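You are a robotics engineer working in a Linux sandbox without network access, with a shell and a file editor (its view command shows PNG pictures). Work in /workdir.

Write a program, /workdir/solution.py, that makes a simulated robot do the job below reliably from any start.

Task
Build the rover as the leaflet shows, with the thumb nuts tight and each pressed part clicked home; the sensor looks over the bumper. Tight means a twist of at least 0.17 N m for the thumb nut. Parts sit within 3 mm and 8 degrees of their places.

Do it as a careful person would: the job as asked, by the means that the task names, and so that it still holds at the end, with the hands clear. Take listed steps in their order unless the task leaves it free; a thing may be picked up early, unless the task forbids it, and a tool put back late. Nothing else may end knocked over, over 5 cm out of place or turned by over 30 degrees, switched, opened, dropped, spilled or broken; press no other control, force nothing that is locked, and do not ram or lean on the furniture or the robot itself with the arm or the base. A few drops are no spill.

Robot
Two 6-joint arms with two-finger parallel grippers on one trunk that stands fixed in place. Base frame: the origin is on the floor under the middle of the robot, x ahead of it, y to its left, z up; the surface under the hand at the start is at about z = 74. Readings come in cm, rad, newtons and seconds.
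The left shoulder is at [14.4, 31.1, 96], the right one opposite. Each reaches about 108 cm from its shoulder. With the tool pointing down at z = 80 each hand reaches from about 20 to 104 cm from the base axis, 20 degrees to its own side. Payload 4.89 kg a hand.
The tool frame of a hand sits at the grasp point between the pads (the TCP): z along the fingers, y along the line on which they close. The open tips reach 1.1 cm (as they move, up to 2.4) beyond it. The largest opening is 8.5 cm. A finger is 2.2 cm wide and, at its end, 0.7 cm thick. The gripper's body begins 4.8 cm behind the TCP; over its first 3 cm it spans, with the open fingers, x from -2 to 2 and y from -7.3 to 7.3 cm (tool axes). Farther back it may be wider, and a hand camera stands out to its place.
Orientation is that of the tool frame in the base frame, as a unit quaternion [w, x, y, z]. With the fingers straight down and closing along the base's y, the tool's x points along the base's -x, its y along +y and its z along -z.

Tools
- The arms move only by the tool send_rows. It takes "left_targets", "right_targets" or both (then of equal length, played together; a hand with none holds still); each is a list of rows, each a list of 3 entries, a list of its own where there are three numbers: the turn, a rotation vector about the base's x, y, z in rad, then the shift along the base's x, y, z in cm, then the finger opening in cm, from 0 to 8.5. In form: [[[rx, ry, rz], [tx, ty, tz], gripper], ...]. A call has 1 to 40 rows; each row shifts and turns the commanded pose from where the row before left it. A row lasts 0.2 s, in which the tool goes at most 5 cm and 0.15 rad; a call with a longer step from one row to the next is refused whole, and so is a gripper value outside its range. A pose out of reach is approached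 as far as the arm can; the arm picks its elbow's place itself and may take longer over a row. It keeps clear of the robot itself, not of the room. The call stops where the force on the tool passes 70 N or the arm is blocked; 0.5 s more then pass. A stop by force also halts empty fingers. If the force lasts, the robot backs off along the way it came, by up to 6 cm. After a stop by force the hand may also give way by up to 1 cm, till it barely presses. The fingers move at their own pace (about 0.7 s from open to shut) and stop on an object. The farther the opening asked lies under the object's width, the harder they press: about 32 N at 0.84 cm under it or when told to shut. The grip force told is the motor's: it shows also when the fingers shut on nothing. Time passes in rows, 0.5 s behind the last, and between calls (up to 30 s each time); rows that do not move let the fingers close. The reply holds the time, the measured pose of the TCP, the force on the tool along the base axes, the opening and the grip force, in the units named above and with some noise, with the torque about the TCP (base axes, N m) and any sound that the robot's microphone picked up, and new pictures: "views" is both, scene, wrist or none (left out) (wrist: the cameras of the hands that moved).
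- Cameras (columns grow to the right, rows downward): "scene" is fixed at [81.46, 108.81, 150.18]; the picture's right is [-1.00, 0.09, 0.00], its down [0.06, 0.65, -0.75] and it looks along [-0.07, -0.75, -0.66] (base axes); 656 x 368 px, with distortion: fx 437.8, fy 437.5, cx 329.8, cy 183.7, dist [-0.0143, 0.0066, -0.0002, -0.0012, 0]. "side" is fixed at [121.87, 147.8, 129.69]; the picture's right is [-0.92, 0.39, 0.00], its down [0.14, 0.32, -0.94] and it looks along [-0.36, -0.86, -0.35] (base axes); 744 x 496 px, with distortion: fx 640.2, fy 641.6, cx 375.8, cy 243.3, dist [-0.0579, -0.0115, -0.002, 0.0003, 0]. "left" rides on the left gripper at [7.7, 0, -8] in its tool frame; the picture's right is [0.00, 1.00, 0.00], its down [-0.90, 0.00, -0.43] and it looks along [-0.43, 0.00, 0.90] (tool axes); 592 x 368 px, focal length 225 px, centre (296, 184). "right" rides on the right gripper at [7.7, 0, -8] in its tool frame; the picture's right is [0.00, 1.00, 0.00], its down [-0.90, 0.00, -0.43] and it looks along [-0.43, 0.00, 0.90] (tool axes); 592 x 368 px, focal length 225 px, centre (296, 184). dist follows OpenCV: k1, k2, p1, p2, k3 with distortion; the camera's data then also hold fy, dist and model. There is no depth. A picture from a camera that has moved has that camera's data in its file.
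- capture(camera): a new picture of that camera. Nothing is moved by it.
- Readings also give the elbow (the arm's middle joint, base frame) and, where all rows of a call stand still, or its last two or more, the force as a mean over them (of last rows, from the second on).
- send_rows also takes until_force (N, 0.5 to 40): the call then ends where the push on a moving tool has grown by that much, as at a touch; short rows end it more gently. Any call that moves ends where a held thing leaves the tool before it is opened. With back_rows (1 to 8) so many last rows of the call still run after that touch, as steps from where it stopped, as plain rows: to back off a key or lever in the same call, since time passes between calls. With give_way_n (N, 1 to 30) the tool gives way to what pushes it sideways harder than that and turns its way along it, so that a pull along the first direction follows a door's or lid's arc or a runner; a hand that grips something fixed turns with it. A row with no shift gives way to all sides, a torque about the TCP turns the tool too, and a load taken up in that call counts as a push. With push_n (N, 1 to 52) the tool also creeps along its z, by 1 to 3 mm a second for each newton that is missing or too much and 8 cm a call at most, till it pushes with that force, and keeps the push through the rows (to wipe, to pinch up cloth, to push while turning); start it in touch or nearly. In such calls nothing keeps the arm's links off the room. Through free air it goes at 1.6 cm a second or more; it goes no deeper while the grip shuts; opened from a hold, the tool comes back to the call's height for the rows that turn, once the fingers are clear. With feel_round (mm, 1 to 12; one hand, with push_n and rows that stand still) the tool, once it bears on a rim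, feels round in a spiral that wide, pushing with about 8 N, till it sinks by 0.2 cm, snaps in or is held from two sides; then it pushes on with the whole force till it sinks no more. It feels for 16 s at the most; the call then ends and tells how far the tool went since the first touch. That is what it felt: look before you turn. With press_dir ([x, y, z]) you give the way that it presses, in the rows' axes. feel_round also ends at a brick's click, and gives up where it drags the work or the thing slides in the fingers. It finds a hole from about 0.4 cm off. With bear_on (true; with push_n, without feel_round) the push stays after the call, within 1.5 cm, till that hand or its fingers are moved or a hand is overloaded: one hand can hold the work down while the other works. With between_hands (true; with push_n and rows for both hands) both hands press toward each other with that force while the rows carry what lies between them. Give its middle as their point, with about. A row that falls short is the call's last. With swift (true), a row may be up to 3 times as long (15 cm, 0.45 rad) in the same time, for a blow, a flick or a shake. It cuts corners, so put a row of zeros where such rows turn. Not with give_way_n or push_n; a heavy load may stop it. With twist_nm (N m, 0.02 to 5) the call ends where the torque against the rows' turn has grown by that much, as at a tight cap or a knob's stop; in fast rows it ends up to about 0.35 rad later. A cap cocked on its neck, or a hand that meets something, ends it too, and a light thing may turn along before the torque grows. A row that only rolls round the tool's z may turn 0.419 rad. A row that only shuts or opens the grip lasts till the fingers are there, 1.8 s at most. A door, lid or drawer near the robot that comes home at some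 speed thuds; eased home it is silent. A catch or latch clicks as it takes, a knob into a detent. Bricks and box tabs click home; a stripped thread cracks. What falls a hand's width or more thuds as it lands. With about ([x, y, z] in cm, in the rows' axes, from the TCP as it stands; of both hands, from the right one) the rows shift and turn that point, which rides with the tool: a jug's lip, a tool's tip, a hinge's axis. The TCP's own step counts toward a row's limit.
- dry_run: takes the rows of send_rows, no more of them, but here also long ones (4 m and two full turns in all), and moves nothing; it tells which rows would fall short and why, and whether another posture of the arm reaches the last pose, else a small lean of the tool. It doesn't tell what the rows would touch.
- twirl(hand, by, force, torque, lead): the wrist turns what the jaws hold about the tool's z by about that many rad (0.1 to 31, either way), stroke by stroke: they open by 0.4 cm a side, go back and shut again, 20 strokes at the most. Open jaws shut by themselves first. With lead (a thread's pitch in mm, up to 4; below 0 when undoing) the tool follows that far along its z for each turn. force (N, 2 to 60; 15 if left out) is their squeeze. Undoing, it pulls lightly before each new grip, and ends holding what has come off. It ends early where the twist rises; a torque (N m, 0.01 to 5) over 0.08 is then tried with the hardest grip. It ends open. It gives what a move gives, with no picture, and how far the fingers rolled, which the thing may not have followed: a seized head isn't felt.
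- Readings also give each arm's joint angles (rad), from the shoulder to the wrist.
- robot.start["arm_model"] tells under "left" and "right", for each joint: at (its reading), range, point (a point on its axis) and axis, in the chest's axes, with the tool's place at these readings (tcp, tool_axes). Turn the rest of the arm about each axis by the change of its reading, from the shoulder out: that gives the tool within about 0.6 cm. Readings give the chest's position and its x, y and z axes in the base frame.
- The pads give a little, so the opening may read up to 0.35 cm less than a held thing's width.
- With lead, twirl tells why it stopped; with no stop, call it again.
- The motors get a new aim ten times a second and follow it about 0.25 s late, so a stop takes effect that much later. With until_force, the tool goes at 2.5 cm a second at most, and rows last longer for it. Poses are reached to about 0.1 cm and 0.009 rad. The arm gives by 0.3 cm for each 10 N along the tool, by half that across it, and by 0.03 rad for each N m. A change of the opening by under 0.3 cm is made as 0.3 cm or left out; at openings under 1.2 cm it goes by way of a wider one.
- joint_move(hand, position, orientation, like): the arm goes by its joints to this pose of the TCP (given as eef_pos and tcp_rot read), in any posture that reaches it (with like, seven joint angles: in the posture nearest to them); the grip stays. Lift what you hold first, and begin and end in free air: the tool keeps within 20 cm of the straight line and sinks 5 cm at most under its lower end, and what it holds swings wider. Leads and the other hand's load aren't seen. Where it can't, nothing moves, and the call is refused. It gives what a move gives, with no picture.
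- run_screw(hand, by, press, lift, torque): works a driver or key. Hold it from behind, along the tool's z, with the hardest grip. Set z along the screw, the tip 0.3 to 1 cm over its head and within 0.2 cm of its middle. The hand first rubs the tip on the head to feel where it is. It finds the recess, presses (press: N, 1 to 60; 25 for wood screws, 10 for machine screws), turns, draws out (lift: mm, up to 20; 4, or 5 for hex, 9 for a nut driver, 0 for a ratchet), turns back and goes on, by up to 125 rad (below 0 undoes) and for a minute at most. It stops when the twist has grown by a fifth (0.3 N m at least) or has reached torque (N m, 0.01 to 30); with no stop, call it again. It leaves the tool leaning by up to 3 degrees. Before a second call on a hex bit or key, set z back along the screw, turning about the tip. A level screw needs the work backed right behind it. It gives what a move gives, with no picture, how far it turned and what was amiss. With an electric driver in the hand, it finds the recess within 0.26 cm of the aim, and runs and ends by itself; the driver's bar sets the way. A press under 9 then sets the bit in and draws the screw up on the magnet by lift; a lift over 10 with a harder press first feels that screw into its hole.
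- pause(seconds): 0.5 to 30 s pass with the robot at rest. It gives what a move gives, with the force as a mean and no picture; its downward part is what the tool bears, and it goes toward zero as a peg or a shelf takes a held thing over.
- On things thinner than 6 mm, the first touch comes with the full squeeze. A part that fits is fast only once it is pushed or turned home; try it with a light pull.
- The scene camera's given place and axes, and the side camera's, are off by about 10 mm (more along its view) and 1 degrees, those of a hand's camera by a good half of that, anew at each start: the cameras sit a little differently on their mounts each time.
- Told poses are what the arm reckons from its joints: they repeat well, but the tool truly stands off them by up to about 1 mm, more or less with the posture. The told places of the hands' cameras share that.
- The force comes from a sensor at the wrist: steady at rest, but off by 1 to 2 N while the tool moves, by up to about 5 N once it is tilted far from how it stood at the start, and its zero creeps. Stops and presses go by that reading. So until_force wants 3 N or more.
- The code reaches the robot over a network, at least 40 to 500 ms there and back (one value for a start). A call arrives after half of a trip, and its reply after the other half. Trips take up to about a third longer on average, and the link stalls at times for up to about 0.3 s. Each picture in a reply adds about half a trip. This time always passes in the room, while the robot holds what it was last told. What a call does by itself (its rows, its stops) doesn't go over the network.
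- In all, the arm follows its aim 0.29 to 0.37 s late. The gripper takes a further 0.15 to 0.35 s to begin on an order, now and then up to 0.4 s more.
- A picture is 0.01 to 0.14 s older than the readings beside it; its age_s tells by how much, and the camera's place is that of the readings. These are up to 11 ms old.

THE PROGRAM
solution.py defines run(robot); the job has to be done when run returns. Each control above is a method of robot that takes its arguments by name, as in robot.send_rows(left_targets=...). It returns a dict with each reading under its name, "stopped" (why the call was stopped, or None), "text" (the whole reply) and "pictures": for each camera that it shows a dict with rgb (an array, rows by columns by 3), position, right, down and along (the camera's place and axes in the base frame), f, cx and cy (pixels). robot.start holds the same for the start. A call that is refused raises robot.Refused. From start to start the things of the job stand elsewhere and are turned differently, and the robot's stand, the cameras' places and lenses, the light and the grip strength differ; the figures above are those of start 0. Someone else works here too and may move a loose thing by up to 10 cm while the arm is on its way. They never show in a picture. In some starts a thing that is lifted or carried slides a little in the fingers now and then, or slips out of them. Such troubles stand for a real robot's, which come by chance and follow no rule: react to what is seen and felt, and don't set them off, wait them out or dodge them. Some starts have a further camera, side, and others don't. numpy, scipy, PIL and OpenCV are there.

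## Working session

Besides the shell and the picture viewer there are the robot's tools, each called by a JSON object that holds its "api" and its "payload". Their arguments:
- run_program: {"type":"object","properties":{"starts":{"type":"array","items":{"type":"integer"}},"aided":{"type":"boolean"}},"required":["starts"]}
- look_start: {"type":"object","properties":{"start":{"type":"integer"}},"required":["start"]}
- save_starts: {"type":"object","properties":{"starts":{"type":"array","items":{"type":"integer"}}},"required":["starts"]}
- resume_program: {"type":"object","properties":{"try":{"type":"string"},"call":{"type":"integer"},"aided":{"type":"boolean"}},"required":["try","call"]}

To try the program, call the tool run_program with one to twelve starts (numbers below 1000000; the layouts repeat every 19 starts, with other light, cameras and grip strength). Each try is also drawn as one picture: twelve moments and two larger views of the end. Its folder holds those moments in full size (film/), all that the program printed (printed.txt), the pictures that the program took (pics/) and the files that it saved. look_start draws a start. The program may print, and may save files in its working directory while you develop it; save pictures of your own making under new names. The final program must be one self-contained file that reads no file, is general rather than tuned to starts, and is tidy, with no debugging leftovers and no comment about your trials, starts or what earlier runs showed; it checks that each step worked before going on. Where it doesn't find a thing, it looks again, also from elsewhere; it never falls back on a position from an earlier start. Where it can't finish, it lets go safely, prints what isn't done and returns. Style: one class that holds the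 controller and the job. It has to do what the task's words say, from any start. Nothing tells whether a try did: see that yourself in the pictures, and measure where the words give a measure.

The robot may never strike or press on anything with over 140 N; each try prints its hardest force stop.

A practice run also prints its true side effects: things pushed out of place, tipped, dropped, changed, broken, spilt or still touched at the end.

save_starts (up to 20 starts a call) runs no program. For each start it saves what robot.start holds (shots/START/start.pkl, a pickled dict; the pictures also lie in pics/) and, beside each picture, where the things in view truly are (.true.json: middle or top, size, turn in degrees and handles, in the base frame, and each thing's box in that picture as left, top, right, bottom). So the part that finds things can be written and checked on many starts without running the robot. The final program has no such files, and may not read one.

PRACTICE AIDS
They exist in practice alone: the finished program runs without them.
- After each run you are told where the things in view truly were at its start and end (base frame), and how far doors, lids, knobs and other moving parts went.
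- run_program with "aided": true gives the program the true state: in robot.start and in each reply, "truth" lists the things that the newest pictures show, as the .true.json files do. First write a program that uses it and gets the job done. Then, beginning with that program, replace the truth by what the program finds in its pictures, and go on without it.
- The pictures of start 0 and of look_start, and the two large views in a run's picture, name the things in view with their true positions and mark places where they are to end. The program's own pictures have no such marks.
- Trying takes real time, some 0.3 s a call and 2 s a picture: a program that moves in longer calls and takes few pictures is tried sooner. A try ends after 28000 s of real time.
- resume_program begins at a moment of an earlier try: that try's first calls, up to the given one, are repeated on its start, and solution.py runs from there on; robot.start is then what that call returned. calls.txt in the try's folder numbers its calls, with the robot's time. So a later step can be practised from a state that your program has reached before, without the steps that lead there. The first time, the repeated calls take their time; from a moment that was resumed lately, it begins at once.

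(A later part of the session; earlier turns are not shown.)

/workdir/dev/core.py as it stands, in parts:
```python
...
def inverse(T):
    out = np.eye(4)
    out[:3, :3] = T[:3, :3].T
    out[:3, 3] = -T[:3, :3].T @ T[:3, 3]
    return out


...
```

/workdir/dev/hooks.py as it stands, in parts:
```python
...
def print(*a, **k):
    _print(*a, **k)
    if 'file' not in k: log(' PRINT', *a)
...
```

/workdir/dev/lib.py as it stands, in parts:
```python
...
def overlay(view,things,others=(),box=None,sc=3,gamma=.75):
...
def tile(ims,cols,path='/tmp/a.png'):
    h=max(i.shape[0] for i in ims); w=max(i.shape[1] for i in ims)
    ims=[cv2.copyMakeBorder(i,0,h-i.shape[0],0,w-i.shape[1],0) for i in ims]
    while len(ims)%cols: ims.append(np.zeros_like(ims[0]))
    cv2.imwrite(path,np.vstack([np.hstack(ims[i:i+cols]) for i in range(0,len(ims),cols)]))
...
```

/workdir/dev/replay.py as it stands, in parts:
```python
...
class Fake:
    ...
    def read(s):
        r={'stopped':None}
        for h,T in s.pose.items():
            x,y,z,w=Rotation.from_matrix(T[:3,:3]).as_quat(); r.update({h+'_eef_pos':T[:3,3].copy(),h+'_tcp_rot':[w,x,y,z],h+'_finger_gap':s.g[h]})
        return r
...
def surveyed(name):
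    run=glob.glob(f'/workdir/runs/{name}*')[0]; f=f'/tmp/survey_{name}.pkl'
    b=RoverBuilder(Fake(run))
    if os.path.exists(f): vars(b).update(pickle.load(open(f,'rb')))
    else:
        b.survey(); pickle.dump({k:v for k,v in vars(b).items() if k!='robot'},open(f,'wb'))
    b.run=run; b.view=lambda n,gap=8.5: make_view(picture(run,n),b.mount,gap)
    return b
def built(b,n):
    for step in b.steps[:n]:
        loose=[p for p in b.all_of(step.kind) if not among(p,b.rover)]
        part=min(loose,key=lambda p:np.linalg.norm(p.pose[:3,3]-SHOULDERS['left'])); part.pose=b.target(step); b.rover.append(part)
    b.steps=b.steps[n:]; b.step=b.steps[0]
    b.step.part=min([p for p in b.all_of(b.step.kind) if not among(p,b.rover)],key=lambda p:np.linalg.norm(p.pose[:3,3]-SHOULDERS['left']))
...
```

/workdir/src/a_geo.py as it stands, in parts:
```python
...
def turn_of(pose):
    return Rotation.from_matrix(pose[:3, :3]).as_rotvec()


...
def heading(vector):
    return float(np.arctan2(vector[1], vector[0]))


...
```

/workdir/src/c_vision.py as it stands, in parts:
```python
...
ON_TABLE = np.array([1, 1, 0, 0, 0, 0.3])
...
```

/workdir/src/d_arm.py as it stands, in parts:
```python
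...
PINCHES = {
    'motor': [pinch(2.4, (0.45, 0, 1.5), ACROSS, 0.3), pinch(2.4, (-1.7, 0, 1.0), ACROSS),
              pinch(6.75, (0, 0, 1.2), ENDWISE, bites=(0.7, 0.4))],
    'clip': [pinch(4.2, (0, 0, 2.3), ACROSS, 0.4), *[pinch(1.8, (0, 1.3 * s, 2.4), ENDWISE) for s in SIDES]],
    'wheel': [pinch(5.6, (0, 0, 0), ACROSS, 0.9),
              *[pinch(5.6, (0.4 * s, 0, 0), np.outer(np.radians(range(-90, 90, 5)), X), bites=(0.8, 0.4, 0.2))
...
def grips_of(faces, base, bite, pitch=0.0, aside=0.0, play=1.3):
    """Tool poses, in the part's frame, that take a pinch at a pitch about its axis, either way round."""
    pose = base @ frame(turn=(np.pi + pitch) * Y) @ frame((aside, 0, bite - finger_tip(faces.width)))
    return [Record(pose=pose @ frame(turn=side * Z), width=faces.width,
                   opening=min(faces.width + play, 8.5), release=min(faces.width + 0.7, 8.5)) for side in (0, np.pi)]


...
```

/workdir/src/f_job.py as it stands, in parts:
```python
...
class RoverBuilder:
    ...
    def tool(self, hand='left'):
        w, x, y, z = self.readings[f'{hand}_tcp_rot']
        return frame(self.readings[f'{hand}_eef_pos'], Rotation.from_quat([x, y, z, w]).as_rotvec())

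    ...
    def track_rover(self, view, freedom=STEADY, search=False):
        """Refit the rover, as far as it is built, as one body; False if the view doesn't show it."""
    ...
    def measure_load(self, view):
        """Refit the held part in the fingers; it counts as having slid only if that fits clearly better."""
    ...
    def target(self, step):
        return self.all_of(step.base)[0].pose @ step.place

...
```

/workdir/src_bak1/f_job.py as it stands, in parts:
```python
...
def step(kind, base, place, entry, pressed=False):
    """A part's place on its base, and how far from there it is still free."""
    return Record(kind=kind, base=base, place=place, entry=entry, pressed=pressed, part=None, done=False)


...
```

{"api": "run_program", "payload": {"starts": [260,261,262,263,264,265,266,267,268,269,270,271], "aided": false}}

```text
start 260: the program ran to its end; ended at 1402 s after 552 calls; force stops 0; side effects: none; picture: runs/042_start260/film.png
truly, at the start (base frame, cm): rover chassis middle [83.0, 27.7, 77.4], turned -117.0 degrees; gear motor middle [101.1, 30.7, 75.2], turned 25.0 degrees; gear motor middle [94.6, 40.4, 75.2], turned 65.0 degrees; rover battery middle [101.0, 54.7, 75.1], turned -142.0 degrees; spacer middle [68.8, 33.1, 75.8], turned -112.0 degrees; spacer middle [60.7, 32.7, 75.8], turned -114.0 degrees; spacer middle [55.3, 24.9, 75.8], turned -134.0 degrees; rover deck middle [66.4, 17.5, 76.3], turned -151.0 degrees; motor clip middle [81.8, 51.1, 75.5], turned -165.0 degrees; rover wheel middle [111.1, 53.1, 77.6], turned -37.0 degrees; motor clip middle [82.2, 44.6, 75.5], turned -139.0 degrees; rover wheel middle [107.4, 48.8, 77.6], turned -37.0 degrees; bumper middle [91.3, 62.4, 75.1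], turned -140.0 degrees; thumb nut middle [50.3, 19.3, 74.6], turned -122.0 degrees; thumb nut middle [45.6, 17.3, 74.6], turned -140.0 degrees; thumb nut middle [42.1, 4.3, 74.6], turned -154.0 degrees
truly, at the end (base frame, cm): rover chassis middle [82.4, 27.7, 77.4], turned -118.0 degrees; gear motor middle [80.2, 24.4, 76.8], turned -118.0 degrees; gear motor middle [84.0, 31.4, 76.8], turned -121.0 degrees; rover battery middle [86.1, 25.7, 76.5], turned 62.0 degrees; spacer middle [89.3, 24.1, 77.2], turned -148.0 degrees; spacer middle [75.8, 26.1, 77.2], turned -153.0 degrees; spacer middle [80.1, 34.1, 77.2], turned -154.0 degrees; rover deck middle [83.6, 27.1, 79.8], turned -119.0 degrees; motor clip middle [80.0, 23.9, 77.0], turned -118.0 degrees; rover wheel middle [85.4, 34.2, 76.8], turned -28.0 degrees; motor clip middle [84.2, 31.9, 77.0], turned -119.0 degrees; rover wheel middle [78.7, 21.6, 76.8], turned 151.0 degrees; bumper middle [75.5, 31.4, 76.6], turned -118.0 degrees; thumb nut middle [75.9, 26.0, 80.0], turned -138.0 degrees; thumb nut middle [80.2, 34.1, 80.0], turned -161.0 degrees; thumb nut middle [89.3, 24.0, 80.0], turned -159.0 degrees
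The rover is built.

start 261: the program ran to its end; ended at 1525 s after 544 calls; force stops 0; side effects: none; picture: runs/042_start261/film.png
truly, at the start (base frame, cm): rover chassis middle [85.9, 30.1, 77.4], turned -120.0 degrees; gear motor middle [96.9, 46.3, 75.2], turned 57.0 degrees; gear motor middle [102.2, 35.7, 75.2], turned 19.0 degrees; rover battery middle [102.2, 58.5, 75.1], turned -137.0 degrees; spacer middle [65.3, 34.9, 75.8], turned -122.0 degrees; spacer middle [60.0, 26.9, 75.8], turned -156.0 degrees; spacer middle [55.9, 28.7, 75.8], turned -144.0 degrees; rover deck middle [67.6, 17.3, 76.3], turned -107.0 degrees; motor clip middle [95.0, 38.1, 75.5], turned -157.0 degrees; rover wheel middle [111.7, 56.2, 77.6], turned -35.0 degrees; motor clip middle [91.2, 42.9, 75.5], turned -130.0 degrees; rover wheel middle [108.2, 51.8, 77.6], turned -35.0 degrees; bumper middle [90.5, 60.9, 75.1], turned -137.0 degrees; thumb nut middle [52.2, 20.0, 74.6], turned -157.0 degrees; thumb nut middle [47.1, 17.0, 74.6], turned -142.0 degrees; thumb nut middle [43.7, 8.8, 74.6], turned -132.0 degrees
truly, at the end (base frame, cm): rover chassis middle [85.5, 30.2, 77.4], turned -121.0 degrees; gear motor middle [87.4, 33.8, 76.8], turned 59.0 degrees; gear motor middle [83.2, 27.0, 76.8], turned 62.0 degrees; rover battery middle [89.3, 28.0, 76.5], turned 58.0 degrees; spacer middle [92.2, 26.2, 77.2], turned -157.0 degrees; spacer middle [78.9, 28.9, 77.2], turned -171.0 degrees; spacer middle [83.7, 36.8, 77.2], turned -174.0 degrees; rover deck middle [86.7, 29.6, 79.8], turned -121.0 degrees; motor clip middle [82.9, 26.6, 77.0], turned -121.0 degrees; rover wheel middle [89.0, 36.5, 76.8], turned -31.0 degrees; motor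 clip middle [87.6, 34.3, 77.0], turned -121.0 degrees; rover wheel middle [81.6, 24.3, 76.8], turned 148.0 degrees; bumper middle [78.8, 34.3, 76.6], turned -121.0 degrees; thumb nut middle [92.2, 26.2, 80.0], turned -172.0 degrees; thumb nut middle [83.7, 36.8, 80.0], turned -160.0 degrees; thumb nut middle [78.9, 28.9, 80.0], turned -139.0 degrees
The rover is built.

start 262: the program ran to its end; ended at 1679 s after 669 calls; force stops 0; side effects: none; picture: runs/042_start262/film.png
truly, at the start (base frame, cm): rover chassis middle [82.7, 27.9, 77.4], turned -118.0 degrees; gear motor middle [90.4, 39.7, 75.2], turned 47.0 degrees; gear motor middle [101.6, 23.8, 75.2], turned 69.0 degrees; rover battery middle [101.1, 58.4, 75.1], turned -138.0 degrees; spacer middle [64.3, 35.3, 75.8], turned -138.0 degrees; spacer middle [55.7, 28.2, 75.8], turned -117.0 degrees; spacer middle [60.5, 32.3, 75.8], turned -151.0 degrees; rover deck middle [66.2, 15.7, 76.3], turned -131.0 degrees; motor clip middle [93.1, 48.2, 75.5], turned -134.0 degrees; rover wheel middle [108.7, 54.0, 77.6], turned -51.0 degrees; motor clip middle [98.7, 45.2, 75.5], turned -137.0 degrees; rover wheel middle [104.1, 50.7, 77.6], turned -51.0 degrees; bumper middle [84.7, 53.3, 75.1], turned -121.0 degrees; thumb nut middle [52.0, 16.8, 74.6], turned -136.0 degrees; thumb nut middle [46.1, 17.7, 74.6], turned -119.0 degrees; thumb nut middle [40.0, 7.9, 74.6], turned -167.0 degrees
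truly, at the end (base frame, cm): rover chassis middle [82.5, 28.9, 77.4], turned -119.0 degrees; gear motor middle [84.2, 32.6, 76.8], turned 57.0 degrees; gear motor middle [80.2, 25.5, 76.8], turned 64.0 degrees; rover battery middle [86.2, 26.8, 76.5], turned -119.0 degrees; spacer middle [89.3, 25.1, 77.2], turned -168.0 degrees; spacer middle [80.4, 35.4, 77.2], turned -150.0 degrees; spacer middle [75.8, 27.3, 77.2], turned 172.0 degrees; rover deck middle [83.5, 28.2, 79.8], turned -120.0 degrees; motor clip middle [84.4, 33.0, 77.0], turned -120.0 degrees; rover wheel middle [85.7, 35.3, 76.8], turned -29.0 degrees; motor clip middle [80.0, 25.1, 77.0], turned -119.0 degrees; rover wheel middle [78.7, 22.8, 76.8], turned -29.0 degrees; bumper middle [75.6, 32.7, 76.6], turned -119.0 degrees; thumb nut middle [89.3, 25.0, 80.0], turned -140.0 degrees; thumb nut middle [80.4, 35.3, 80.0], turned -130.0 degrees; thumb nut middle [75.9, 27.3, 80.0], turned -166.0 degrees
Setback: the wheel would not go onto its shaft.
Setback: the bumper slipped out of the fingers.
The rover is built.

start 263: the program ran to its end; ended at 1460 s after 622 calls; force stops 0; side effects: none; picture: runs/042_start263/film.png
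truly, at the start (base frame, cm): rover chassis middle [85.6, 29.7, 77.4], turned -121.0 degrees; gear motor middle [96.6, 42.9, 75.2], turned 57.0 degrees; gear motor middle [102.0, 35.5, 75.2], turned 48.0 degrees; rover battery middle [100.3, 59.8, 75.1], turned -99.0 degrees; spacer middle [65.0, 28.3, 75.8], turned -126.0 degrees; spacer middle [66.2, 36.2, 75.8], turned -148.0 degrees; spacer middle [55.7, 27.3, 75.8], turned -159.0 degrees; rover deck middle [70.7, 17.8, 76.3], turned -131.0 degrees; motor clip middle [95.4, 49.8, 75.5], turned -132.0 degrees; rover wheel middle [111.2, 56.1, 77.6], turned -19.0 degrees; motor clip middle [88.1, 43.3, 75.5], turned -158.0 degrees; rover wheel middle [109.0, 50.9, 77.6], turned -19.0 degrees; bumper middle [88.5, 55.6, 75.1], turned -136.0 degrees; thumb nut middle [50.1, 20.1, 74.6], turned -150.0 degrees; thumb nut middle [46.0, 15.2, 74.6], turned -118.0 degrees; thumb nut middle [42.7, 9.8, 74.6], turned -142.0 degrees
truly, at the end (base frame, cm): rover chassis middle [85.3, 30.1, 77.4], turned -121.0 degrees; gear motor middle [87.1, 33.8, 76.8], turned 59.0 degrees; gear motor middle [83.0, 26.8, 76.8], turned 59.0 degrees; rover battery middle [89.0, 28.0, 76.5], turned -121.0 degrees; spacer middle [92.0, 26.2, 77.2], turned -146.0 degrees; spacer middle [78.7, 28.8, 77.2], turned 172.0 degrees; spacer middle [83.4, 36.6, 77.2], turned 151.0 degrees; rover deck middle [86.5, 29.5, 79.8], turned -121.0 degrees; motor clip middle [82.7, 26.4, 77.0], turned -120.0 degrees; rover wheel middle [88.7, 36.4, 76.8], turned -31.0 degrees; motor clip middle [87.3, 34.2, 77.0], turned -121.0 degrees; rover wheel middle [81.4, 24.2, 76.8], turned 149.0 degrees; bumper middle [78.5, 34.2, 76.6], turned -121.0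 degrees; thumb nut middle [92.0, 26.1, 80.0], turned -175.0 degrees; thumb nut middle [83.4, 36.6, 80.0], turned -136.0 degrees; thumb nut middle [78.7, 28.7, 80.0], turned -146.0 degrees
Setback: the battery slipped out of the fingers.
Setback: the spacer slipped out of the fingers.
The rover is built.

start 264: the program ran to its end; ended at 1568 s after 627 calls; force stops 0; side effects: none; picture: runs/042_start264/film.png
truly, at the start (base frame, cm): rover chassis middle [86.6, 28.3, 77.4], turned -168.0 degrees; gear motor middle [98.7, 45.3, 75.2], turned 41.0 degrees; gear motor middle [102.3, 40.6, 75.2], turned 20.0 degrees; rover battery middle [97.7, 56.3, 75.1], turned -152.0 degrees; spacer middle [69.0, 32.4, 75.8], turned -139.0 degrees; spacer middle [63.0, 31.6, 75.8], turned -105.0 degrees; spacer middle [54.2, 24.1, 75.8], turned -135.0 degrees; rover deck middle [69.1, 19.8, 76.3], turned -137.0 degrees; motor clip middle [91.9, 53.0, 75.5], turned -136.0 degrees; rover wheel middle [112.9, 54.5, 77.6], turned -66.0 degrees; motor clip middle [81.1, 45.1, 75.5], turned -125.0 degrees; rover wheel middle [107.7, 52.5, 77.6], turned -66.0 degrees; bumper middle [84.5, 54.2, 75.1], turned -150.0 degrees; thumb nut middle [50.5, 19.8, 74.6], turned -152.0 degrees; thumb nut middle [45.3, 16.1, 74.6], turned -137.0 degrees; thumb nut middle [41.7, 6.1, 74.6], turned -154.0 degrees
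truly, at the end (base frame, cm): rover chassis middle [86.5, 28.4, 77.4], turned -170.0 degrees; gear motor middle [90.4, 29.4, 76.8], turned 7.0 degrees; gear motor middle [82.5, 28.0, 76.8], turned 13.0 degrees; rover battery middle [87.3, 24.2, 76.5], turned 10.0 degrees; spacer middle [87.8, 20.6, 77.2], turned 103.0 degrees; spacer middle [81.2, 32.5, 77.2], turned 168.0 degrees; spacer middle [90.2, 34.1, 77.2], turned 156.0 degrees; rover deck middle [86.7, 27.1, 79.8], turned -171.0 degrees; motor clip middle [82.0, 28.0, 77.0], turned -170.0 degrees; rover wheel middle [93.4, 30.0, 76.8], turned -80.0 degrees; motor clip middle [90.9, 29.5, 77.0], turned -170.0 degrees; rover wheel middle [79.5, 27.5, 76.8], turned -80.0 degrees; bumper middle [85.2, 36.1, 76.6], turned -170.0 degrees; thumb nut middle [81.1, 32.5, 80.0], turned -170.0 degrees; thumb nut middle [90.2, 34.0, 80.0], turned -162.0 degrees; thumb nut middle [87.9, 20.6, 80.0], turned -174.0 degrees
Setback: the nut slipped out of the fingers.
The rover is built.

start 265: the program ran to its end; ended at 1753 s after 659 calls; force stops 0; side effects: none; picture: runs/042_start265/film.png
truly, at the start (base frame, cm): rover chassis middle [81.9, 25.9, 77.4], turned -123.0 degrees; gear motor middle [94.6, 42.3, 75.2], turned 45.0 degrees; gear motor middle [101.8, 40.2, 75.2], turned 62.0 degrees; rover battery middle [98.9, 58.6, 75.1], turned -132.0 degrees; spacer middle [62.7, 34.9, 75.8], turned -109.0 degrees; spacer middle [60.7, 29.5, 75.8], turned -99.0 degrees; spacer middle [52.1, 24.5, 75.8], turned -147.0 degrees; rover deck middle [68.7, 17.8, 76.3], turned -135.0 degrees; motor clip middle [86.6, 40.2, 75.5], turned -150.0 degrees; rover wheel middle [107.6,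 54.4, 77.6], turned -44.0 degrees; motor clip middle [92.6, 33.3, 75.5], turned -160.0 degrees; rover wheel middle [103.5, 50.6, 77.6], turned -44.0 degrees; bumper middle [94.1, 61.4, 75.1], turned -144.0 degrees; thumb nut middle [58.8, 14.9, 74.6], turned -158.0 degrees; thumb nut middle [50.9, 20.1, 74.6], turned -141.0 degrees; thumb nut middle [44.4, 14.2, 74.6], turned -157.0 degrees
truly, at the end (base frame, cm): rover chassis middle [82.4, 25.7, 77.4], turned -122.0 degrees; gear motor middle [84.3, 29.3, 76.8], turned 58.0 degrees; gear motor middle [80.0, 22.5, 76.8], turned 62.0 degrees; rover battery middle [86.1, 23.5, 76.5], turned -122.0 degrees; spacer middle [89.0, 21.6, 77.2], turned -143.0 degrees; spacer middle [75.8, 24.5, 77.2], turned -131.0 degrees; spacer middle [80.6, 32.3, 77.2], turned -167.0 degrees; rover deck middle [83.5, 25.0, 79.8], turned -123.0 degrees; motor clip middle [84.5, 29.7, 77.0], turned -122.0 degrees; rover wheel middle [85.9, 32.0, 76.8], turned -32.0 degrees; motor clip middle [79.7, 22.1, 77.0], turned -122.0 degrees; rover wheel middle [78.3, 19.9, 76.8], turned -32.0 degrees; bumper middle [75.7, 29.9, 76.6], turned -122.0 degrees; thumb nut middle [89.0, 21.6, 80.0], turned 145.0 degrees; thumb nut middle [75.7, 24.5, 80.0], turned -168.0 degrees; thumb nut middle [80.6, 32.3, 80.0], turned -162.0 degrees
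Setback: the controller slipped out of the fingers.
Setback: the controller slipped out of the fingers.
The rover is built.

start 266: the program ran to its end; ended at 1542 s after 546 calls; force stops 0; side effects: none; picture: runs/042_start266/film.png
truly, at the start (base frame, cm): rover chassis middle [82.7, 34.1, 77.4], turned -110.0 degrees; gear motor middle [94.0, 44.2, 75.2], turned 45.0 degrees; gear motor middle [100.0, 42.1, 75.2], turned 25.0 degrees; rover battery middle [105.6, 60.3, 75.1], turned -142.0 degrees; spacer middle [70.2, 27.2, 75.8], turned -119.0 degrees; spacer middle [63.1, 30.2, 75.8], turned -102.0 degrees; spacer middle [65.8, 19.4, 75.8], turned -105.0 degrees; rover deck middle [73.5, 9.7, 76.3], turned -152.0 degrees; motor clip middle [93.7, 54.7, 75.5], turned -135.0 degrees; rover wheel middle [112.0, 52.5, 77.6], turned -57.0 degrees; motor clip middle [88.6, 49.9, 75.5], turned -134.0 degrees; rover wheel middle [107.2, 49.8, 77.6], turned -57.0 degrees; bumper middle [84.8, 55.6, 75.1], turned -143.0 degrees; thumb nut middle [50.5, 19.6, 74.6], turned -167.0 degrees; thumb nut middle [52.9, 10.6, 74.6], turned -155.0 degrees; thumb nut middle [44.8, 14.6, 74.6], turned -106.0 degrees
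truly, at the end (base frame, cm): rover chassis middle [82.1, 33.8, 77.4], turned -111.0 degrees; gear motor middle [83.3, 37.7, 76.8], turned 66.0 degrees; gear motor middle [80.4, 30.2, 76.8], turned 73.0 degrees; rover battery middle [86.2, 32.3, 76.5], turned 69.0 degrees; spacer middle [89.4, 31.0, 77.2], turned -134.0 degrees; spacer middle [79.1, 39.8, 77.2], turned -124.0 degrees; spacer middle [75.8, 31.3, 77.2], turned -111.0 degrees; rover deck middle [83.4, 33.3, 79.8], turned -111.0 degrees; motor clip middle [80.2, 29.7, 77.0], turned -111.0 degrees; rover wheel middle [84.4, 40.6, 76.8], turned -21.0 degrees; motor clip middle [83.4, 38.1, 77.0], turned -111.0 degrees; rover wheel middle [79.3, 27.2, 76.8], turned -21.0 degrees; bumper middle [74.8, 36.6, 76.6], turned -111.0 degrees; thumb nut middle [75.9, 31.2, 80.0], turned 166.0 degrees; thumb nut middle [89.5, 31.0, 80.0], turned -159.0 degrees; thumb nut middle [79.1, 39.8, 80.0], turned -102.0 degrees
The rover is built.

start 267: the program ran to its end; ended at 1155 s after 619 calls; force stops 0; side effects: none; picture: runs/042_start267/film.png
truly, at the start (base frame, cm): rover chassis middle [83.5, 30.6, 77.4], turned -142.0 degrees; gear motor middle [99.6, 31.8, 75.2], turned 65.0 degrees; gear motor middle [94.9, 40.3, 75.2], turned 62.0 degrees; rover battery middle [104.1, 60.0, 75.1], turned -164.0 degrees; spacer middle [66.9, 27.5, 75.8], turned -97.0 degrees; spacer middle [60.0, 24.6, 75.8], turned -165.0 degrees; spacer middle [58.0, 30.4, 75.8], turned -137.0 degrees; rover deck middle [71.6, 14.5, 76.3], turned -142.0 degrees; motor clip middle [92.9, 48.4, 75.5], turned -131.0 degrees; rover wheel middle [111.6, 51.8, 77.6], turned -49.0 degrees; motor clip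 middle [84.5, 48.3, 75.5], turned -109.0 degrees; rover wheel middle [107.2, 48.3, 77.6], turned -49.0 degrees; bumper middle [92.8, 59.8, 75.1], turned -116.0 degrees; thumb nut middle [57.4, 17.1, 74.6], turned -144.0 degrees; thumb nut middle [49.3, 14.4, 74.6], turned -144.0 degrees; thumb nut middle [43.2, 2.4, 74.6], turned -153.0 degrees
truly, at the end (base frame, cm): rover chassis middle [83.1, 30.4, 77.4], turned -141.0 degrees; gear motor middle [79.8, 28.1, 76.8], turned -141.0 degrees; gear motor middle [86.0, 33.1, 76.8], turned 157.0 degrees; rover battery middle [104.1, 60.0, 75.1], turned -164.0 degrees; spacer middle [66.9, 27.5, 75.8], turned -97.0 degrees; spacer middle [60.0, 24.6, 75.8], turned -165.0 degrees; spacer middle [58.0, 30.4, 75.8], turned -137.0 degrees; rover deck middle [71.6, 14.5, 76.3], turned -142.0 degrees; motor clip middle [79.4, 27.8, 77.0], turned -141.0 degrees; rover wheel middle [89.2, 40.7, 76.8], turned -60.0 degrees; motor clip middle [86.4, 33.5, 77.0], turned -141.0 degrees; rover wheel middle [77.4, 26.1, 76.8], turned -51.0 degrees; bumper middle [92.8, 59.8, 75.1], turned -116.0 degrees; thumb nut middle [57.4, 17.1, 74.6], turned -144.0 degrees; thumb nut middle [49.3, 14.4, 74.6], turned -144.0 degrees; thumb nut middle [43.2, 2.4, 74.6], turned -153.0 degrees
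Setback: the motor slipped out of the fingers.
Setback: the wheel would not go onto its shaft.
Setback: the wheel would not go onto its shaft.
Setback: the wheel would not go onto its shaft.
Setback: the wheel would not go onto its shaft.
Setback: the wheel would not go onto its shaft.
Setback: the wheel would not go onto its shaft.
Stopped, as the wheel could not be fitted. Not done: wheel, bumper, battery, spacer, spacer, spacer, deck, nut, nut, nut, sensor, controller, beacon, antenna.

start 268: the program ran to its end; ended at 1692 s after 671 calls; force stops 0; side effects: none; picture: runs/042_start268/film.png
truly, at the start (base frame, cm): rover chassis middle [85.0, 31.7, 77.4], turned -155.0 degrees; gear motor middle [95.2, 41.5, 75.2], turned 41.0 degrees; gear motor middle [107.5, 32.4, 75.2], turned 35.0 degrees; rover battery middle [99.5, 59.4, 75.1], turned -142.0 degrees; spacer middle [69.3, 37.7, 75.8], turned -135.0 degrees; spacer middle [66.9, 27.3, 75.8], turned -134.0 degrees; spacer middle [62.8, 31.8, 75.8], turned -118.0 degrees; rover deck middle [74.5, 14.5, 76.3], turned -105.0 degrees; motor clip middle [95.3, 51.2, 75.5], turned -111.0 degrees; rover wheel middle [111.1, 55.1, 77.6], turned -28.0 degrees; motor clip middle [77.0, 44.4, 75.5], turned -132.0 degrees; rover wheel middle [108.2, 50.3, 77.6], turned -28.0 degrees; bumper middle [81.0, 52.2, 75.1], turned -131.0 degrees; thumb nut middle [58.6, 19.2, 74.6], turned -146.0 degrees; thumb nut middle [46.8, 16.3, 74.6], turned -131.0 degrees; thumb nut middle [46.3, 10.6, 74.6], turned -147.0 degrees
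truly, at the end (base frame, cm): rover chassis middle [83.9, 31.9, 77.4], turned -154.0 degrees; gear motor middle [87.4, 33.9, 76.8], turned 23.0 degrees; gear motor middle [80.2, 30.4, 76.8], turned 28.0 degrees; rover battery middle [85.9, 27.9, 76.5], turned 26.0 degrees; spacer middle [87.3, 24.9, 77.2], turned 154.0 degrees; spacer middle [77.6, 34.4, 77.2], turned 159.0 degrees; spacer middle [85.9, 38.4, 77.2], turned -177.0 degrees; rover deck middle [84.4, 30.6, 79.8], turned -154.0 degrees; motor clip middle [79.7, 30.2, 77.0], turned -154.0 degrees; rover wheel middle [90.2, 35.3, 76.8], turned -64.0 degrees; motor clip middle [87.8, 34.1, 77.0], turned -154.0 degrees; rover wheel middle [77.3, 29.1, 76.8], turned 115.0 degrees; bumper middle [80.5, 38.9, 76.6], turned -154.0 degrees; thumb nut middle [87.3, 24.8, 80.0], turned -179.0 degrees; thumb nut middle [85.9, 38.3, 80.0], turned -125.0 degrees; thumb nut middle [77.6, 34.3, 80.0], turned -142.0 degrees
Setback: the fingers missed the motor.
The rover is built.

start 269: the program ran to its end; ended at 1285 s after 524 calls; force stops 0; side effects: none; picture: runs/042_start269/film.png
truly, at the start (base frame, cm): rover chassis middle [81.5, 32.4, 77.4], turned -145.0 degrees; gear motor middle [95.4, 43.5, 75.2], turned 63.0 degrees; gear motor middle [105.0, 38.9, 75.2], turned 45.0 degrees; rover battery middle [99.1, 56.3, 75.1], turned -139.0 degrees; spacer middle [64.9, 35.4, 75.8], turned -103.0 degrees; spacer middle [58.1, 27.6, 75.8], turned -113.0 degrees; spacer middle [53.0, 24.7, 75.8], turned -131.0 degrees; rover deck middle [70.2, 19.7, 76.3], turned -155.0 degrees; motor clip middle [87.7, 40.5, 75.5], turned -136.0 degrees; rover wheel middle [113.0, 53.5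, 77.6], turned -62.0 degrees; motor clip middle [96.1, 35.2, 75.5], turned -154.0 degrees; rover wheel middle [107.9, 51.2, 77.6], turned -62.0 degrees; bumper middle [89.6, 58.7, 75.1], turned -148.0 degrees; thumb nut middle [50.7, 18.8, 74.6], turned -149.0 degrees; thumb nut middle [47.2, 14.3, 74.6], turned -129.0 degrees; thumb nut middle [45.7, 8.7, 74.6], turned -127.0 degrees
truly, at the end (base frame, cm): rover chassis middle [81.4, 32.0, 77.4], turned -145.0 degrees; gear motor middle [84.5, 34.7, 76.8], turned 35.0 degrees; gear motor middle [78.0, 30.0, 76.8], turned 39.0 degrees; rover battery middle [84.0, 28.5, 76.5], turned 35.0 degrees; spacer middle [85.9, 25.7, 77.2], turned -167.0 degrees; spacer middle [74.8, 33.5, 77.2], turned -169.0 degrees; spacer middle [82.3, 38.8, 77.2], turned 176.0 degrees; rover deck middle [82.2, 30.9, 79.8], turned -145.0 degrees; motor clip middle [84.9, 34.9, 77.0], turned -145.0 degrees; rover wheel middle [87.0, 36.5, 76.8], turned -55.0 degrees; motor clip middle [77.5, 29.7, 77.0], turned -145.0 degrees; rover wheel middle [75.5, 28.2, 76.8], turned -54.0 degrees; bumper middle [76.9, 38.5, 76.6], turned -145.0 degrees; thumb nut middle [74.8, 33.4, 80.0], turned -159.0 degrees; thumb nut middle [82.3, 38.7, 80.0], turned -146.0 degrees; thumb nut middle [85.9, 25.6, 80.0], turned -131.0 degrees
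The rover is built.

start 270: the program ran to its end; ended at 1460 s after 624 calls; force stops 0; side effects: none; picture: runs/042_start270/film.png
truly, at the start (base frame, cm): rover chassis middle [82.9, 27.6, 77.4], turned -162.0 degrees; gear motor middle [95.4, 44.0, 75.2], turned 68.0 degrees; gear motor middle [105.4, 35.7, 75.2], turned 16.0 degrees; rover battery middle [98.2, 57.4, 75.1], turned -143.0 degrees; spacer middle [71.1, 39.3, 75.8], turned -144.0 degrees; spacer middle [63.8, 32.0, 75.8], turned -128.0 degrees; spacer middle [66.1, 26.7, 75.8], turned -142.0 degrees; rover deck middle [69.2, 11.9, 76.3], turned -135.0 degrees; motor clip middle [95.8, 35.6, 75.5], turned -133.0 degrees; rover wheel middle [110.6, 52.3, 77.6], turned -69.0 degrees; motor clip middle [84.5, 47.0, 75.5], turned -123.0 degrees; rover wheel middle [105.3, 50.6, 77.6], turned -69.0 degrees; bumper middle [88.1, 57.4, 75.1], turned -151.0 degrees; thumb nut middle [58.7, 21.7, 74.6], turned -130.0 degrees; thumb nut middle [50.2, 20.6, 74.6], turned -137.0 degrees; thumb nut middle [45.2, 13.7, 74.6], turned -124.0 degrees
truly, at the end (base frame, cm): rover chassis middle [82.9, 27.8, 77.4], turned -163.0 degrees; gear motor middle [86.7, 29.3, 76.8], turned 14.0 degrees; gear motor middle [79.0, 26.9, 76.8], turned 20.0 degrees; rover battery middle [84.1, 23.5, 76.5], turned 17.0 degrees; spacer middle [85.2, 20.3, 77.2], turned 129.0 degrees; spacer middle [86.0, 33.9, 77.2], turned 162.0 degrees; spacer middle [77.1, 31.2, 77.2], turned 150.0 degrees; rover deck middle [83.3, 26.5, 79.8], turned -163.0 degrees; motor clip middle [78.5, 26.8, 77.0], turned -163.0 degrees; rover wheel middle [89.7, 30.2, 76.8], turned -73.0 degrees; motor clip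 middle [87.1, 29.4, 77.0], turned -163.0 degrees; rover wheel middle [76.0, 26.0, 76.8], turned -73.0 degrees; bumper middle [80.7, 35.3, 76.6], turned -163.0 degrees; thumb nut middle [85.2, 20.2, 80.0], turned -179.0 degrees; thumb nut middle [77.1, 31.2, 80.0], turned -166.0 degrees; thumb nut middle [85.9, 33.8, 80.0], turned -143.0 degrees
Setback: the motor slipped out of the fingers.
The rover is built.

start 271: the program ran to its end; ended at 1432 s after 602 calls; force stops 0; side effects: none; picture: runs/042_start271/film.png
truly, at the start (base frame, cm): rover chassis middle [81.8, 32.7, 77.4], turned -139.0 degrees; gear motor middle [95.1, 27.9, 75.2], turned 35.0 degrees; gear motor middle [99.1, 36.5, 75.2], turned 58.0 degrees; rover battery middle [102.2, 58.8, 75.1], turned -111.0 degrees; spacer middle [63.5, 35.4, 75.8], turned -122.0 degrees; spacer middle [56.9, 27.8, 75.8], turned -103.0 degrees; spacer middle [60.3, 30.5, 75.8], turned -151.0 degrees; rover deck middle [70.6, 16.8, 76.3], turned -124.0 degrees; motor clip middle [92.7, 39.3, 75.5], turned -142.0 degrees; rover wheel middle [112.6, 56.3, 77.6], turned -38.0 degrees; motor clip middle [86.6, 43.3, 75.5], turned -99.0 degrees; rover wheel middle [108.8, 52.1, 77.6], turned -38.0 degrees; bumper middle [86.4, 53.0, 75.1], turned -121.0 degrees; thumb nut middle [52.9, 18.5, 74.6], turned -131.0 degrees; thumb nut middle [49.1, 14.7, 74.6], turned -140.0 degrees; thumb nut middle [41.9, 14.1, 74.6], turned -133.0 degrees
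truly, at the end (base frame, cm): rover chassis middle [81.8, 32.2, 77.4], turned -139.0 degrees; gear motor middle [84.7, 35.1, 76.8], turned 38.0 degrees; gear motor middle [78.6, 29.8, 76.8], turned 44.0 degrees; rover battery middle [84.7, 29.0, 76.5], turned -139.0 degrees; spacer middle [87.0, 26.3, 77.2], turned -172.0 degrees; spacer middle [82.1, 38.9, 77.2], turned -149.0 degrees; spacer middle [75.1, 32.9, 77.2], turned 157.0 degrees; rover deck middle [82.7, 31.1, 79.8], turned -139.0 degrees; motor clip middle [78.2, 29.6, 77.0], turned -139.0 degrees; rover wheel middle [87.0, 37.1, 76.8], turned -49.0 degrees; motor clip middle [85.0, 35.4, 77.0], turned -139.0 degrees; rover wheel middle [76.2, 27.8, 76.8], turned 131.0 degrees; bumper middle [76.7, 38.2, 76.6], turned -139.0 degrees; thumb nut middle [86.9, 26.3, 80.0], turned -144.0 degrees; thumb nut middle [75.1, 33.0, 80.0], turned -153.0 degrees; thumb nut middle [82.1, 39.0, 80.0], turned -128.0 degrees
The rover is built.
```

```bash
cd /workdir; cat dev/pics.py; python3 dev/pics.py 042_start267 | sed -n 1,200p | cut -c1-110 | awk 'NR>20 && NR<75'; head -3 runs/042_start267/calls.txt | cut -c1-200; ls runs/042_start267
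```

```text
# pics.py RUN first last [cols] [scale]: tile of a final build's hand pictures
import sys,glob,json,cv2,numpy as np,os
run=glob.glob(f'/workdir/runs/{sys.argv[1]}*')[0]
fs=sorted(f for f in glob.glob(run+'/pics/*_left.png'))
ns=[int(os.path.basename(f)[:3]) for f in fs]
caps=[l.split() for l in open(run+'/calls.txt') if 'capture' in l]
info=dict(zip(ns[-len(caps):],caps))
if len(sys.argv)<3:
    for n,c in info.items():
        j=json.load(open(f'{run}/pics/{n:03d}_left.json')); print(f"{n}:#{c[0]}@{c[1]} {np.round(j['position']).astype(int).tolist()}",end='; ')
    sys.exit()
want=[n for n in ns if int(sys.argv[2])<=n<=int(sys.argv[3])] if ',' not in sys.argv[2] else [int(x) for x in sys.argv[2].split(',') if x]
cols=int(sys.argv[4]) if len(sys.argv)>4 else 4; sc=float(sys.argv[5]) if len(sys.argv)>5 else .66
ims=[]
for n in want:
    im=cv2.resize(cv2.imread(f'{run}/pics/{n:03d}_left.png'),None,fx=sc,fy=sc,interpolation=cv2.INTER_AREA if sc<1 else cv2.INTER_CUBIC)
    cv2.putText(im,f'{n} #{info[n][0]} {info[n][1]}s',(4,14),0,.5,(0,255,255),1); ims.append(im)
while len(ims)%cols: ims.append(np.zeros_like(ims[0]))
cv2.imwrite('/tmp/a.png',np.vstack([np.hstack(ims[i:i+cols]) for i in range(0,len(ims),cols)]))
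1 2.8 s send_rows
2 3.8 s send_rows
3 6.5 s send_rows
calls.txt
film
film.png
pics
printed.txt
solution.py
```

```bash
cd /workdir && python3 dev/pics.py 042_start267 | cut -c1-3300
```

```text
5:#4@6.6 [73, 45, 115]; 7:#6@9.7 [51, 20, 115]; 10:#8@17.4 [84, 40, 94]; 12:#10@20.5 [80, 31, 96]; 15:#12@22.8 [68, 28, 90]; 17:#14@26.2 [83, 21, 94]; 20:#16@60.5 [96, 60, 88]; 22:#18@63.5 [95, 41, 88]; 26:#21@75.2 [98, 47, 90]; 38:#30@89.9 [81, 29, 89]; 44:#35@97.7 [81, 29, 92]; 48:#38@102.9 [91, 36, 87]; 54:#43@109.4 [92, 36, 86]; 57:#45@113.8 [77, 13, 88]; 65:#52@126.9 [86, 21, 90]; 79:#63@144.1 [76, 32, 101]; 80:#64@144.6 [76, 32, 101]; 83:#67@148.2 [75, 25, 94]; 88:#71@154.2 [77, 33, 94]; 92:#75@158.6 [83, 28, 99]; 95:#77@161.6 [76, 23, 99]; 97:#79@164.6 [80, 15, 99]; 101:#82@181.2 [86, 7, 89]; 105:#86@187.3 [74, 21, 89]; 110:#90@193.3 [91, 25, 89]; 114:#93@211.2 [81, 25, 90]; 122:#100@222.2 [74, 23, 89]; 127:#105@229.9 [74, 23, 92]; 133:#110@236.0 [82, 41, 90]; 143:#119@248.9 [81, 29, 89]; 155:#130@266.6 [81, 29, 89]; 170:#144@289.1 [81, 29, 92]; 174:#147@293.8 [88, 43, 90]; 183:#156@308.2 [74, 23, 89]; 199:#170@329.3 [74, 23, 92]; 204:#175@336.5 [97, 39, 83]; 209:#180@343.0 [99, 41, 82]; 212:#182@347.2 [78, 46, 84]; 219:#189@358.6 [82, 47, 90]; 229:#198@372.1 [70, 21, 90]; 233:#202@378.0 [71, 21, 86]; 237:#206@382.1 [71, 20, 89]; 242:#210@388.8 [71, 21, 86]; 246:#214@393.3 [70, 21, 89]; 250:#218@400.7 [71, 21, 86]; 255:#222@407.7 [72, 22, 90]; 264:#231@426.3 [75, 34, 91]; 268:#234@443.8 [99, 43, 83]; 273:#239@450.4 [102, 44, 83]; 275:#241@455.0 [77, 46, 84]; 283:#248@466.9 [81, 47, 90]; 290:#255@476.3 [84, 32, 90]; 294:#259@482.5 [84, 31, 85]; 298:#263@486.9 [84, 32, 89]; 303:#267@492.8 [84, 32, 85]; 307:#271@497.2 [84, 32, 89]; 311:#275@503.8 [84, 31, 85]; 315:#279@510.1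 [84, 32, 94]; 317:#281@513.4 [78, 47, 90]; 325:#288@524.8 [76, 32, 101]; 326:#289@525.4 [76, 32, 101]; 328:#291@528.2 [85, 31, 96]; 330:#293@532.2 [85, 39, 96]; 334:#297@538.2 [84, 53, 99]; 336:#299@541.4 [79, 46, 99]; 339:#301@544.4 [85, 40, 99]; 342:#304@561.6 [91, 37, 91]; 346:#308@567.6 [75, 46, 91]; 351:#312@573.6 [90, 56, 91]; 354:#315@594.3 [79, 46, 90]; 362:#322@604.1 [84, 32, 90]; 366:#326@610.7 [84, 31, 85]; 370:#330@615.3 [84, 32, 89]; 374:#334@621.4 [84, 32, 85]; 378:#338@625.8 [84, 31, 89]; 382:#342@632.1 [84, 31, 85]; 387:#346@638.3 [84, 32, 94]; 389:#348@641.7 [79, 46, 90]; 396:#355@653.1 [76, 32, 101]; 397:#356@653.7 [76, 32, 101]; 399:#358@656.4 [85, 31, 96]; 401:#360@660.4 [85, 40, 96]; 404:#363@664.4 [84, 53, 99]; 406:#365@668.4 [79, 46, 99]; 408:#367@671.3 [84, 39, 99]; 412:#370@687.9 [91, 37, 91]; 416:#374@693.9 [75, 46, 91]; 420:#378@699.9 [90, 56, 91]; 423:#381@720.4 [78, 46, 90]; 431:#388@730.0 [84, 32, 90]; 435:#392@737.3 [84, 31, 85]; 439:#396@742.3 [84, 32, 89]; 443:#400@749.8 [83, 31, 85]; 447:#404@754.6 [84, 31, 89]; 451:#408@760.5 [84, 31, 85]; 456:#412@766.9 [84, 31, 94]; 458:#414@770.1 [78, 47, 90]; 465:#421@781.7 [76, 32, 101]; 466:#422@782.3 [76, 32, 101]; 468:#424@785.0 [85, 31, 96]; 470:#426@789.0 [85, 39, 96]; 473:#429@792.4 [84, 53, 99]; 475:#431@795.5 [79, 46, 99]; 477:#433@798.4 [84, 40, 99]; 481:#436@814.3 [91, 37, 91]; 485:#440@820.3 [76, 46, 91]; 489:#444@826.2 [90, 56, 91]; 492:#447@846.1 [79, 47, 90]; 499:#454@855.5 [84, 32, 90]; 502:#456@857.1 [84, 31, 89]; 506:#460@863.5 [84, 31, 85]; 510:#464@867.8 [84, 32, 89]; 514:#468@874.0 [84, 32, 85]; 518:#472@878.5 [84, 31, 89]; 522:#476@884.6 [84, 31, 85]; 526:#480@890.9 [84, 3
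```

```bash
cd /workdir && cat > /tmp/t267.py <<'E'
exec(open('/workdir/dev/replay.py').read().split("if __name__")[0])
def P(T): return f'{T[:3,3].round(2)} yaw {np.degrees(heading(T[:3,0])):.1f}'
b=surveyed('042_start267'); built(b,4); w=b.step.part; w.lost=True
f=PINCHES['wheel'][0]; gs=grips_of(f,f.frames[0],.9); ims=[]
print(b.track_rover(b.view(199,4.9),ON_TABLE),P(b.rover[0].pose))
def run(pairs):
    w=b.step.part; first=True
    for hov,low in pairs:
        v=b.view(hov,5.5); T=b.target(b.step)
        if first:
            g=min(gs,key=lambda g:np.linalg.norm(turn_of(inverse(T@g.pose)@v.tool))); w.in_hand=inverse(g.pose); first=False
        w.pose=v.tool@w.in_hand; w.lost=False; b.held=w
        b.measure_load(v); ok=b.track_rover(v); T=b.target(b.step)
        print(hov,ok,'wheel rel target',(inverse(T)@w.pose)[:3,3],np.degrees(turn_of(inverse(T)@w.pose)).round(1),'in hand',(w.in_hand-inverse(g.pose))[:3,3],'rover',P(b.rover[0].pose))
        ims.append(overlay(v,[w]+b.rover,b.things,(170,130,420,368),sc=1.7))
        v=b.view(low,5.5); w.pose=v.tool@w.in_hand; T0=T; ok=b.track_rover(v,ON_TABLE); T=b.target(b.step)
        print('   ',low,ok,'rel old',(inverse(T0)@w.pose)[:3,3],'rel new',(inverse(T)@w.pose)[:3,3],P(b.rover[0].pose))
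        ims.append(overlay(v,[w]+b.rover,b.things,(170,130,420,368),sc=1.7))
    b.held=None
run(((229,233),(237,242),(246,250)))
built(b,1); b.step.part.lost=True; print(b.track_rover(b.view(264,8.1),ON_TABLE),P(b.rover[0].pose))
run(((290,294),(298,303),(307,311)))
tile(ims,4)
E
python3 /tmp/t267.py
```

```text
True [83.13 30.69 74.  ] yaw -141.8
229 True wheel rel target [1.609 0.117 3.917] [ 0.1 -0.8 -0.6] in hand [ 0.085  0.004 -0.265] rover [83.15 30.71 74.  ] yaw -141.8
    233 True rel old [ 1.442  0.105 -0.158] rel new [ 1.339 -0.012 -0.158] [83.   30.74 74.  ] yaw -140.2
237 True wheel rel target [1.594 0.08  3.691] [-0.   0.   0.3] in hand [ 0.093  0.005 -0.27 ] rover [83.07 30.7  74.  ] yaw -140.6
    242 True rel old [ 1.119  0.3   -0.155] rel new [ 1.101  0.39  -0.155] [83.03 30.71 74.  ] yaw -141.0
246 True wheel rel target [ 1.56  -0.189  3.657] [ 0.  -0.3 -0.2] in hand [ 0.097  0.006 -0.273] rover [83.12 30.72 74.  ] yaw -141.2
    250 True rel old [ 0.472 -0.016 -0.158] rel new [ 0.651  0.065 -0.158] [83.28 30.81 74.  ] yaw -142.0
True [83.28 30.85 74.  ] yaw -141.6
290 True wheel rel target [1.703 0.025 3.986] [ 0.3  1.1 -0.3] in hand [ 0.094  0.002 -0.231] rover [83.31 30.83 74.  ] yaw -141.7
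    294 True rel old [ 1.755 -0.077 -0.077] rel new [ 1.771 -0.083 -0.077] [83.3  30.82 74.  ] yaw -141.7
298 True wheel rel target [1.895 0.148 3.74 ] [-0.2  0.1 -0.3] in hand [ 0.105  0.002 -0.241] rover [83.3  30.84 74.  ] yaw -141.7
    303 True rel old [ 1.755  0.133 -0.045] rel new [ 1.762  0.108 -0.045] [83.29 30.84 74.  ] yaw -141.7
307 True wheel rel target [ 1.814 -0.092  3.754] [-0.2 -0.1  0.2] in hand [ 0.112  0.002 -0.249] rover [83.3  30.81 74.  ] yaw -141.7
    311 True rel old [ 1.588 -0.191 -0.029] rel new [ 1.57  -0.213 -0.029] [83.3  30.84 74.  ] yaw -141.7
```

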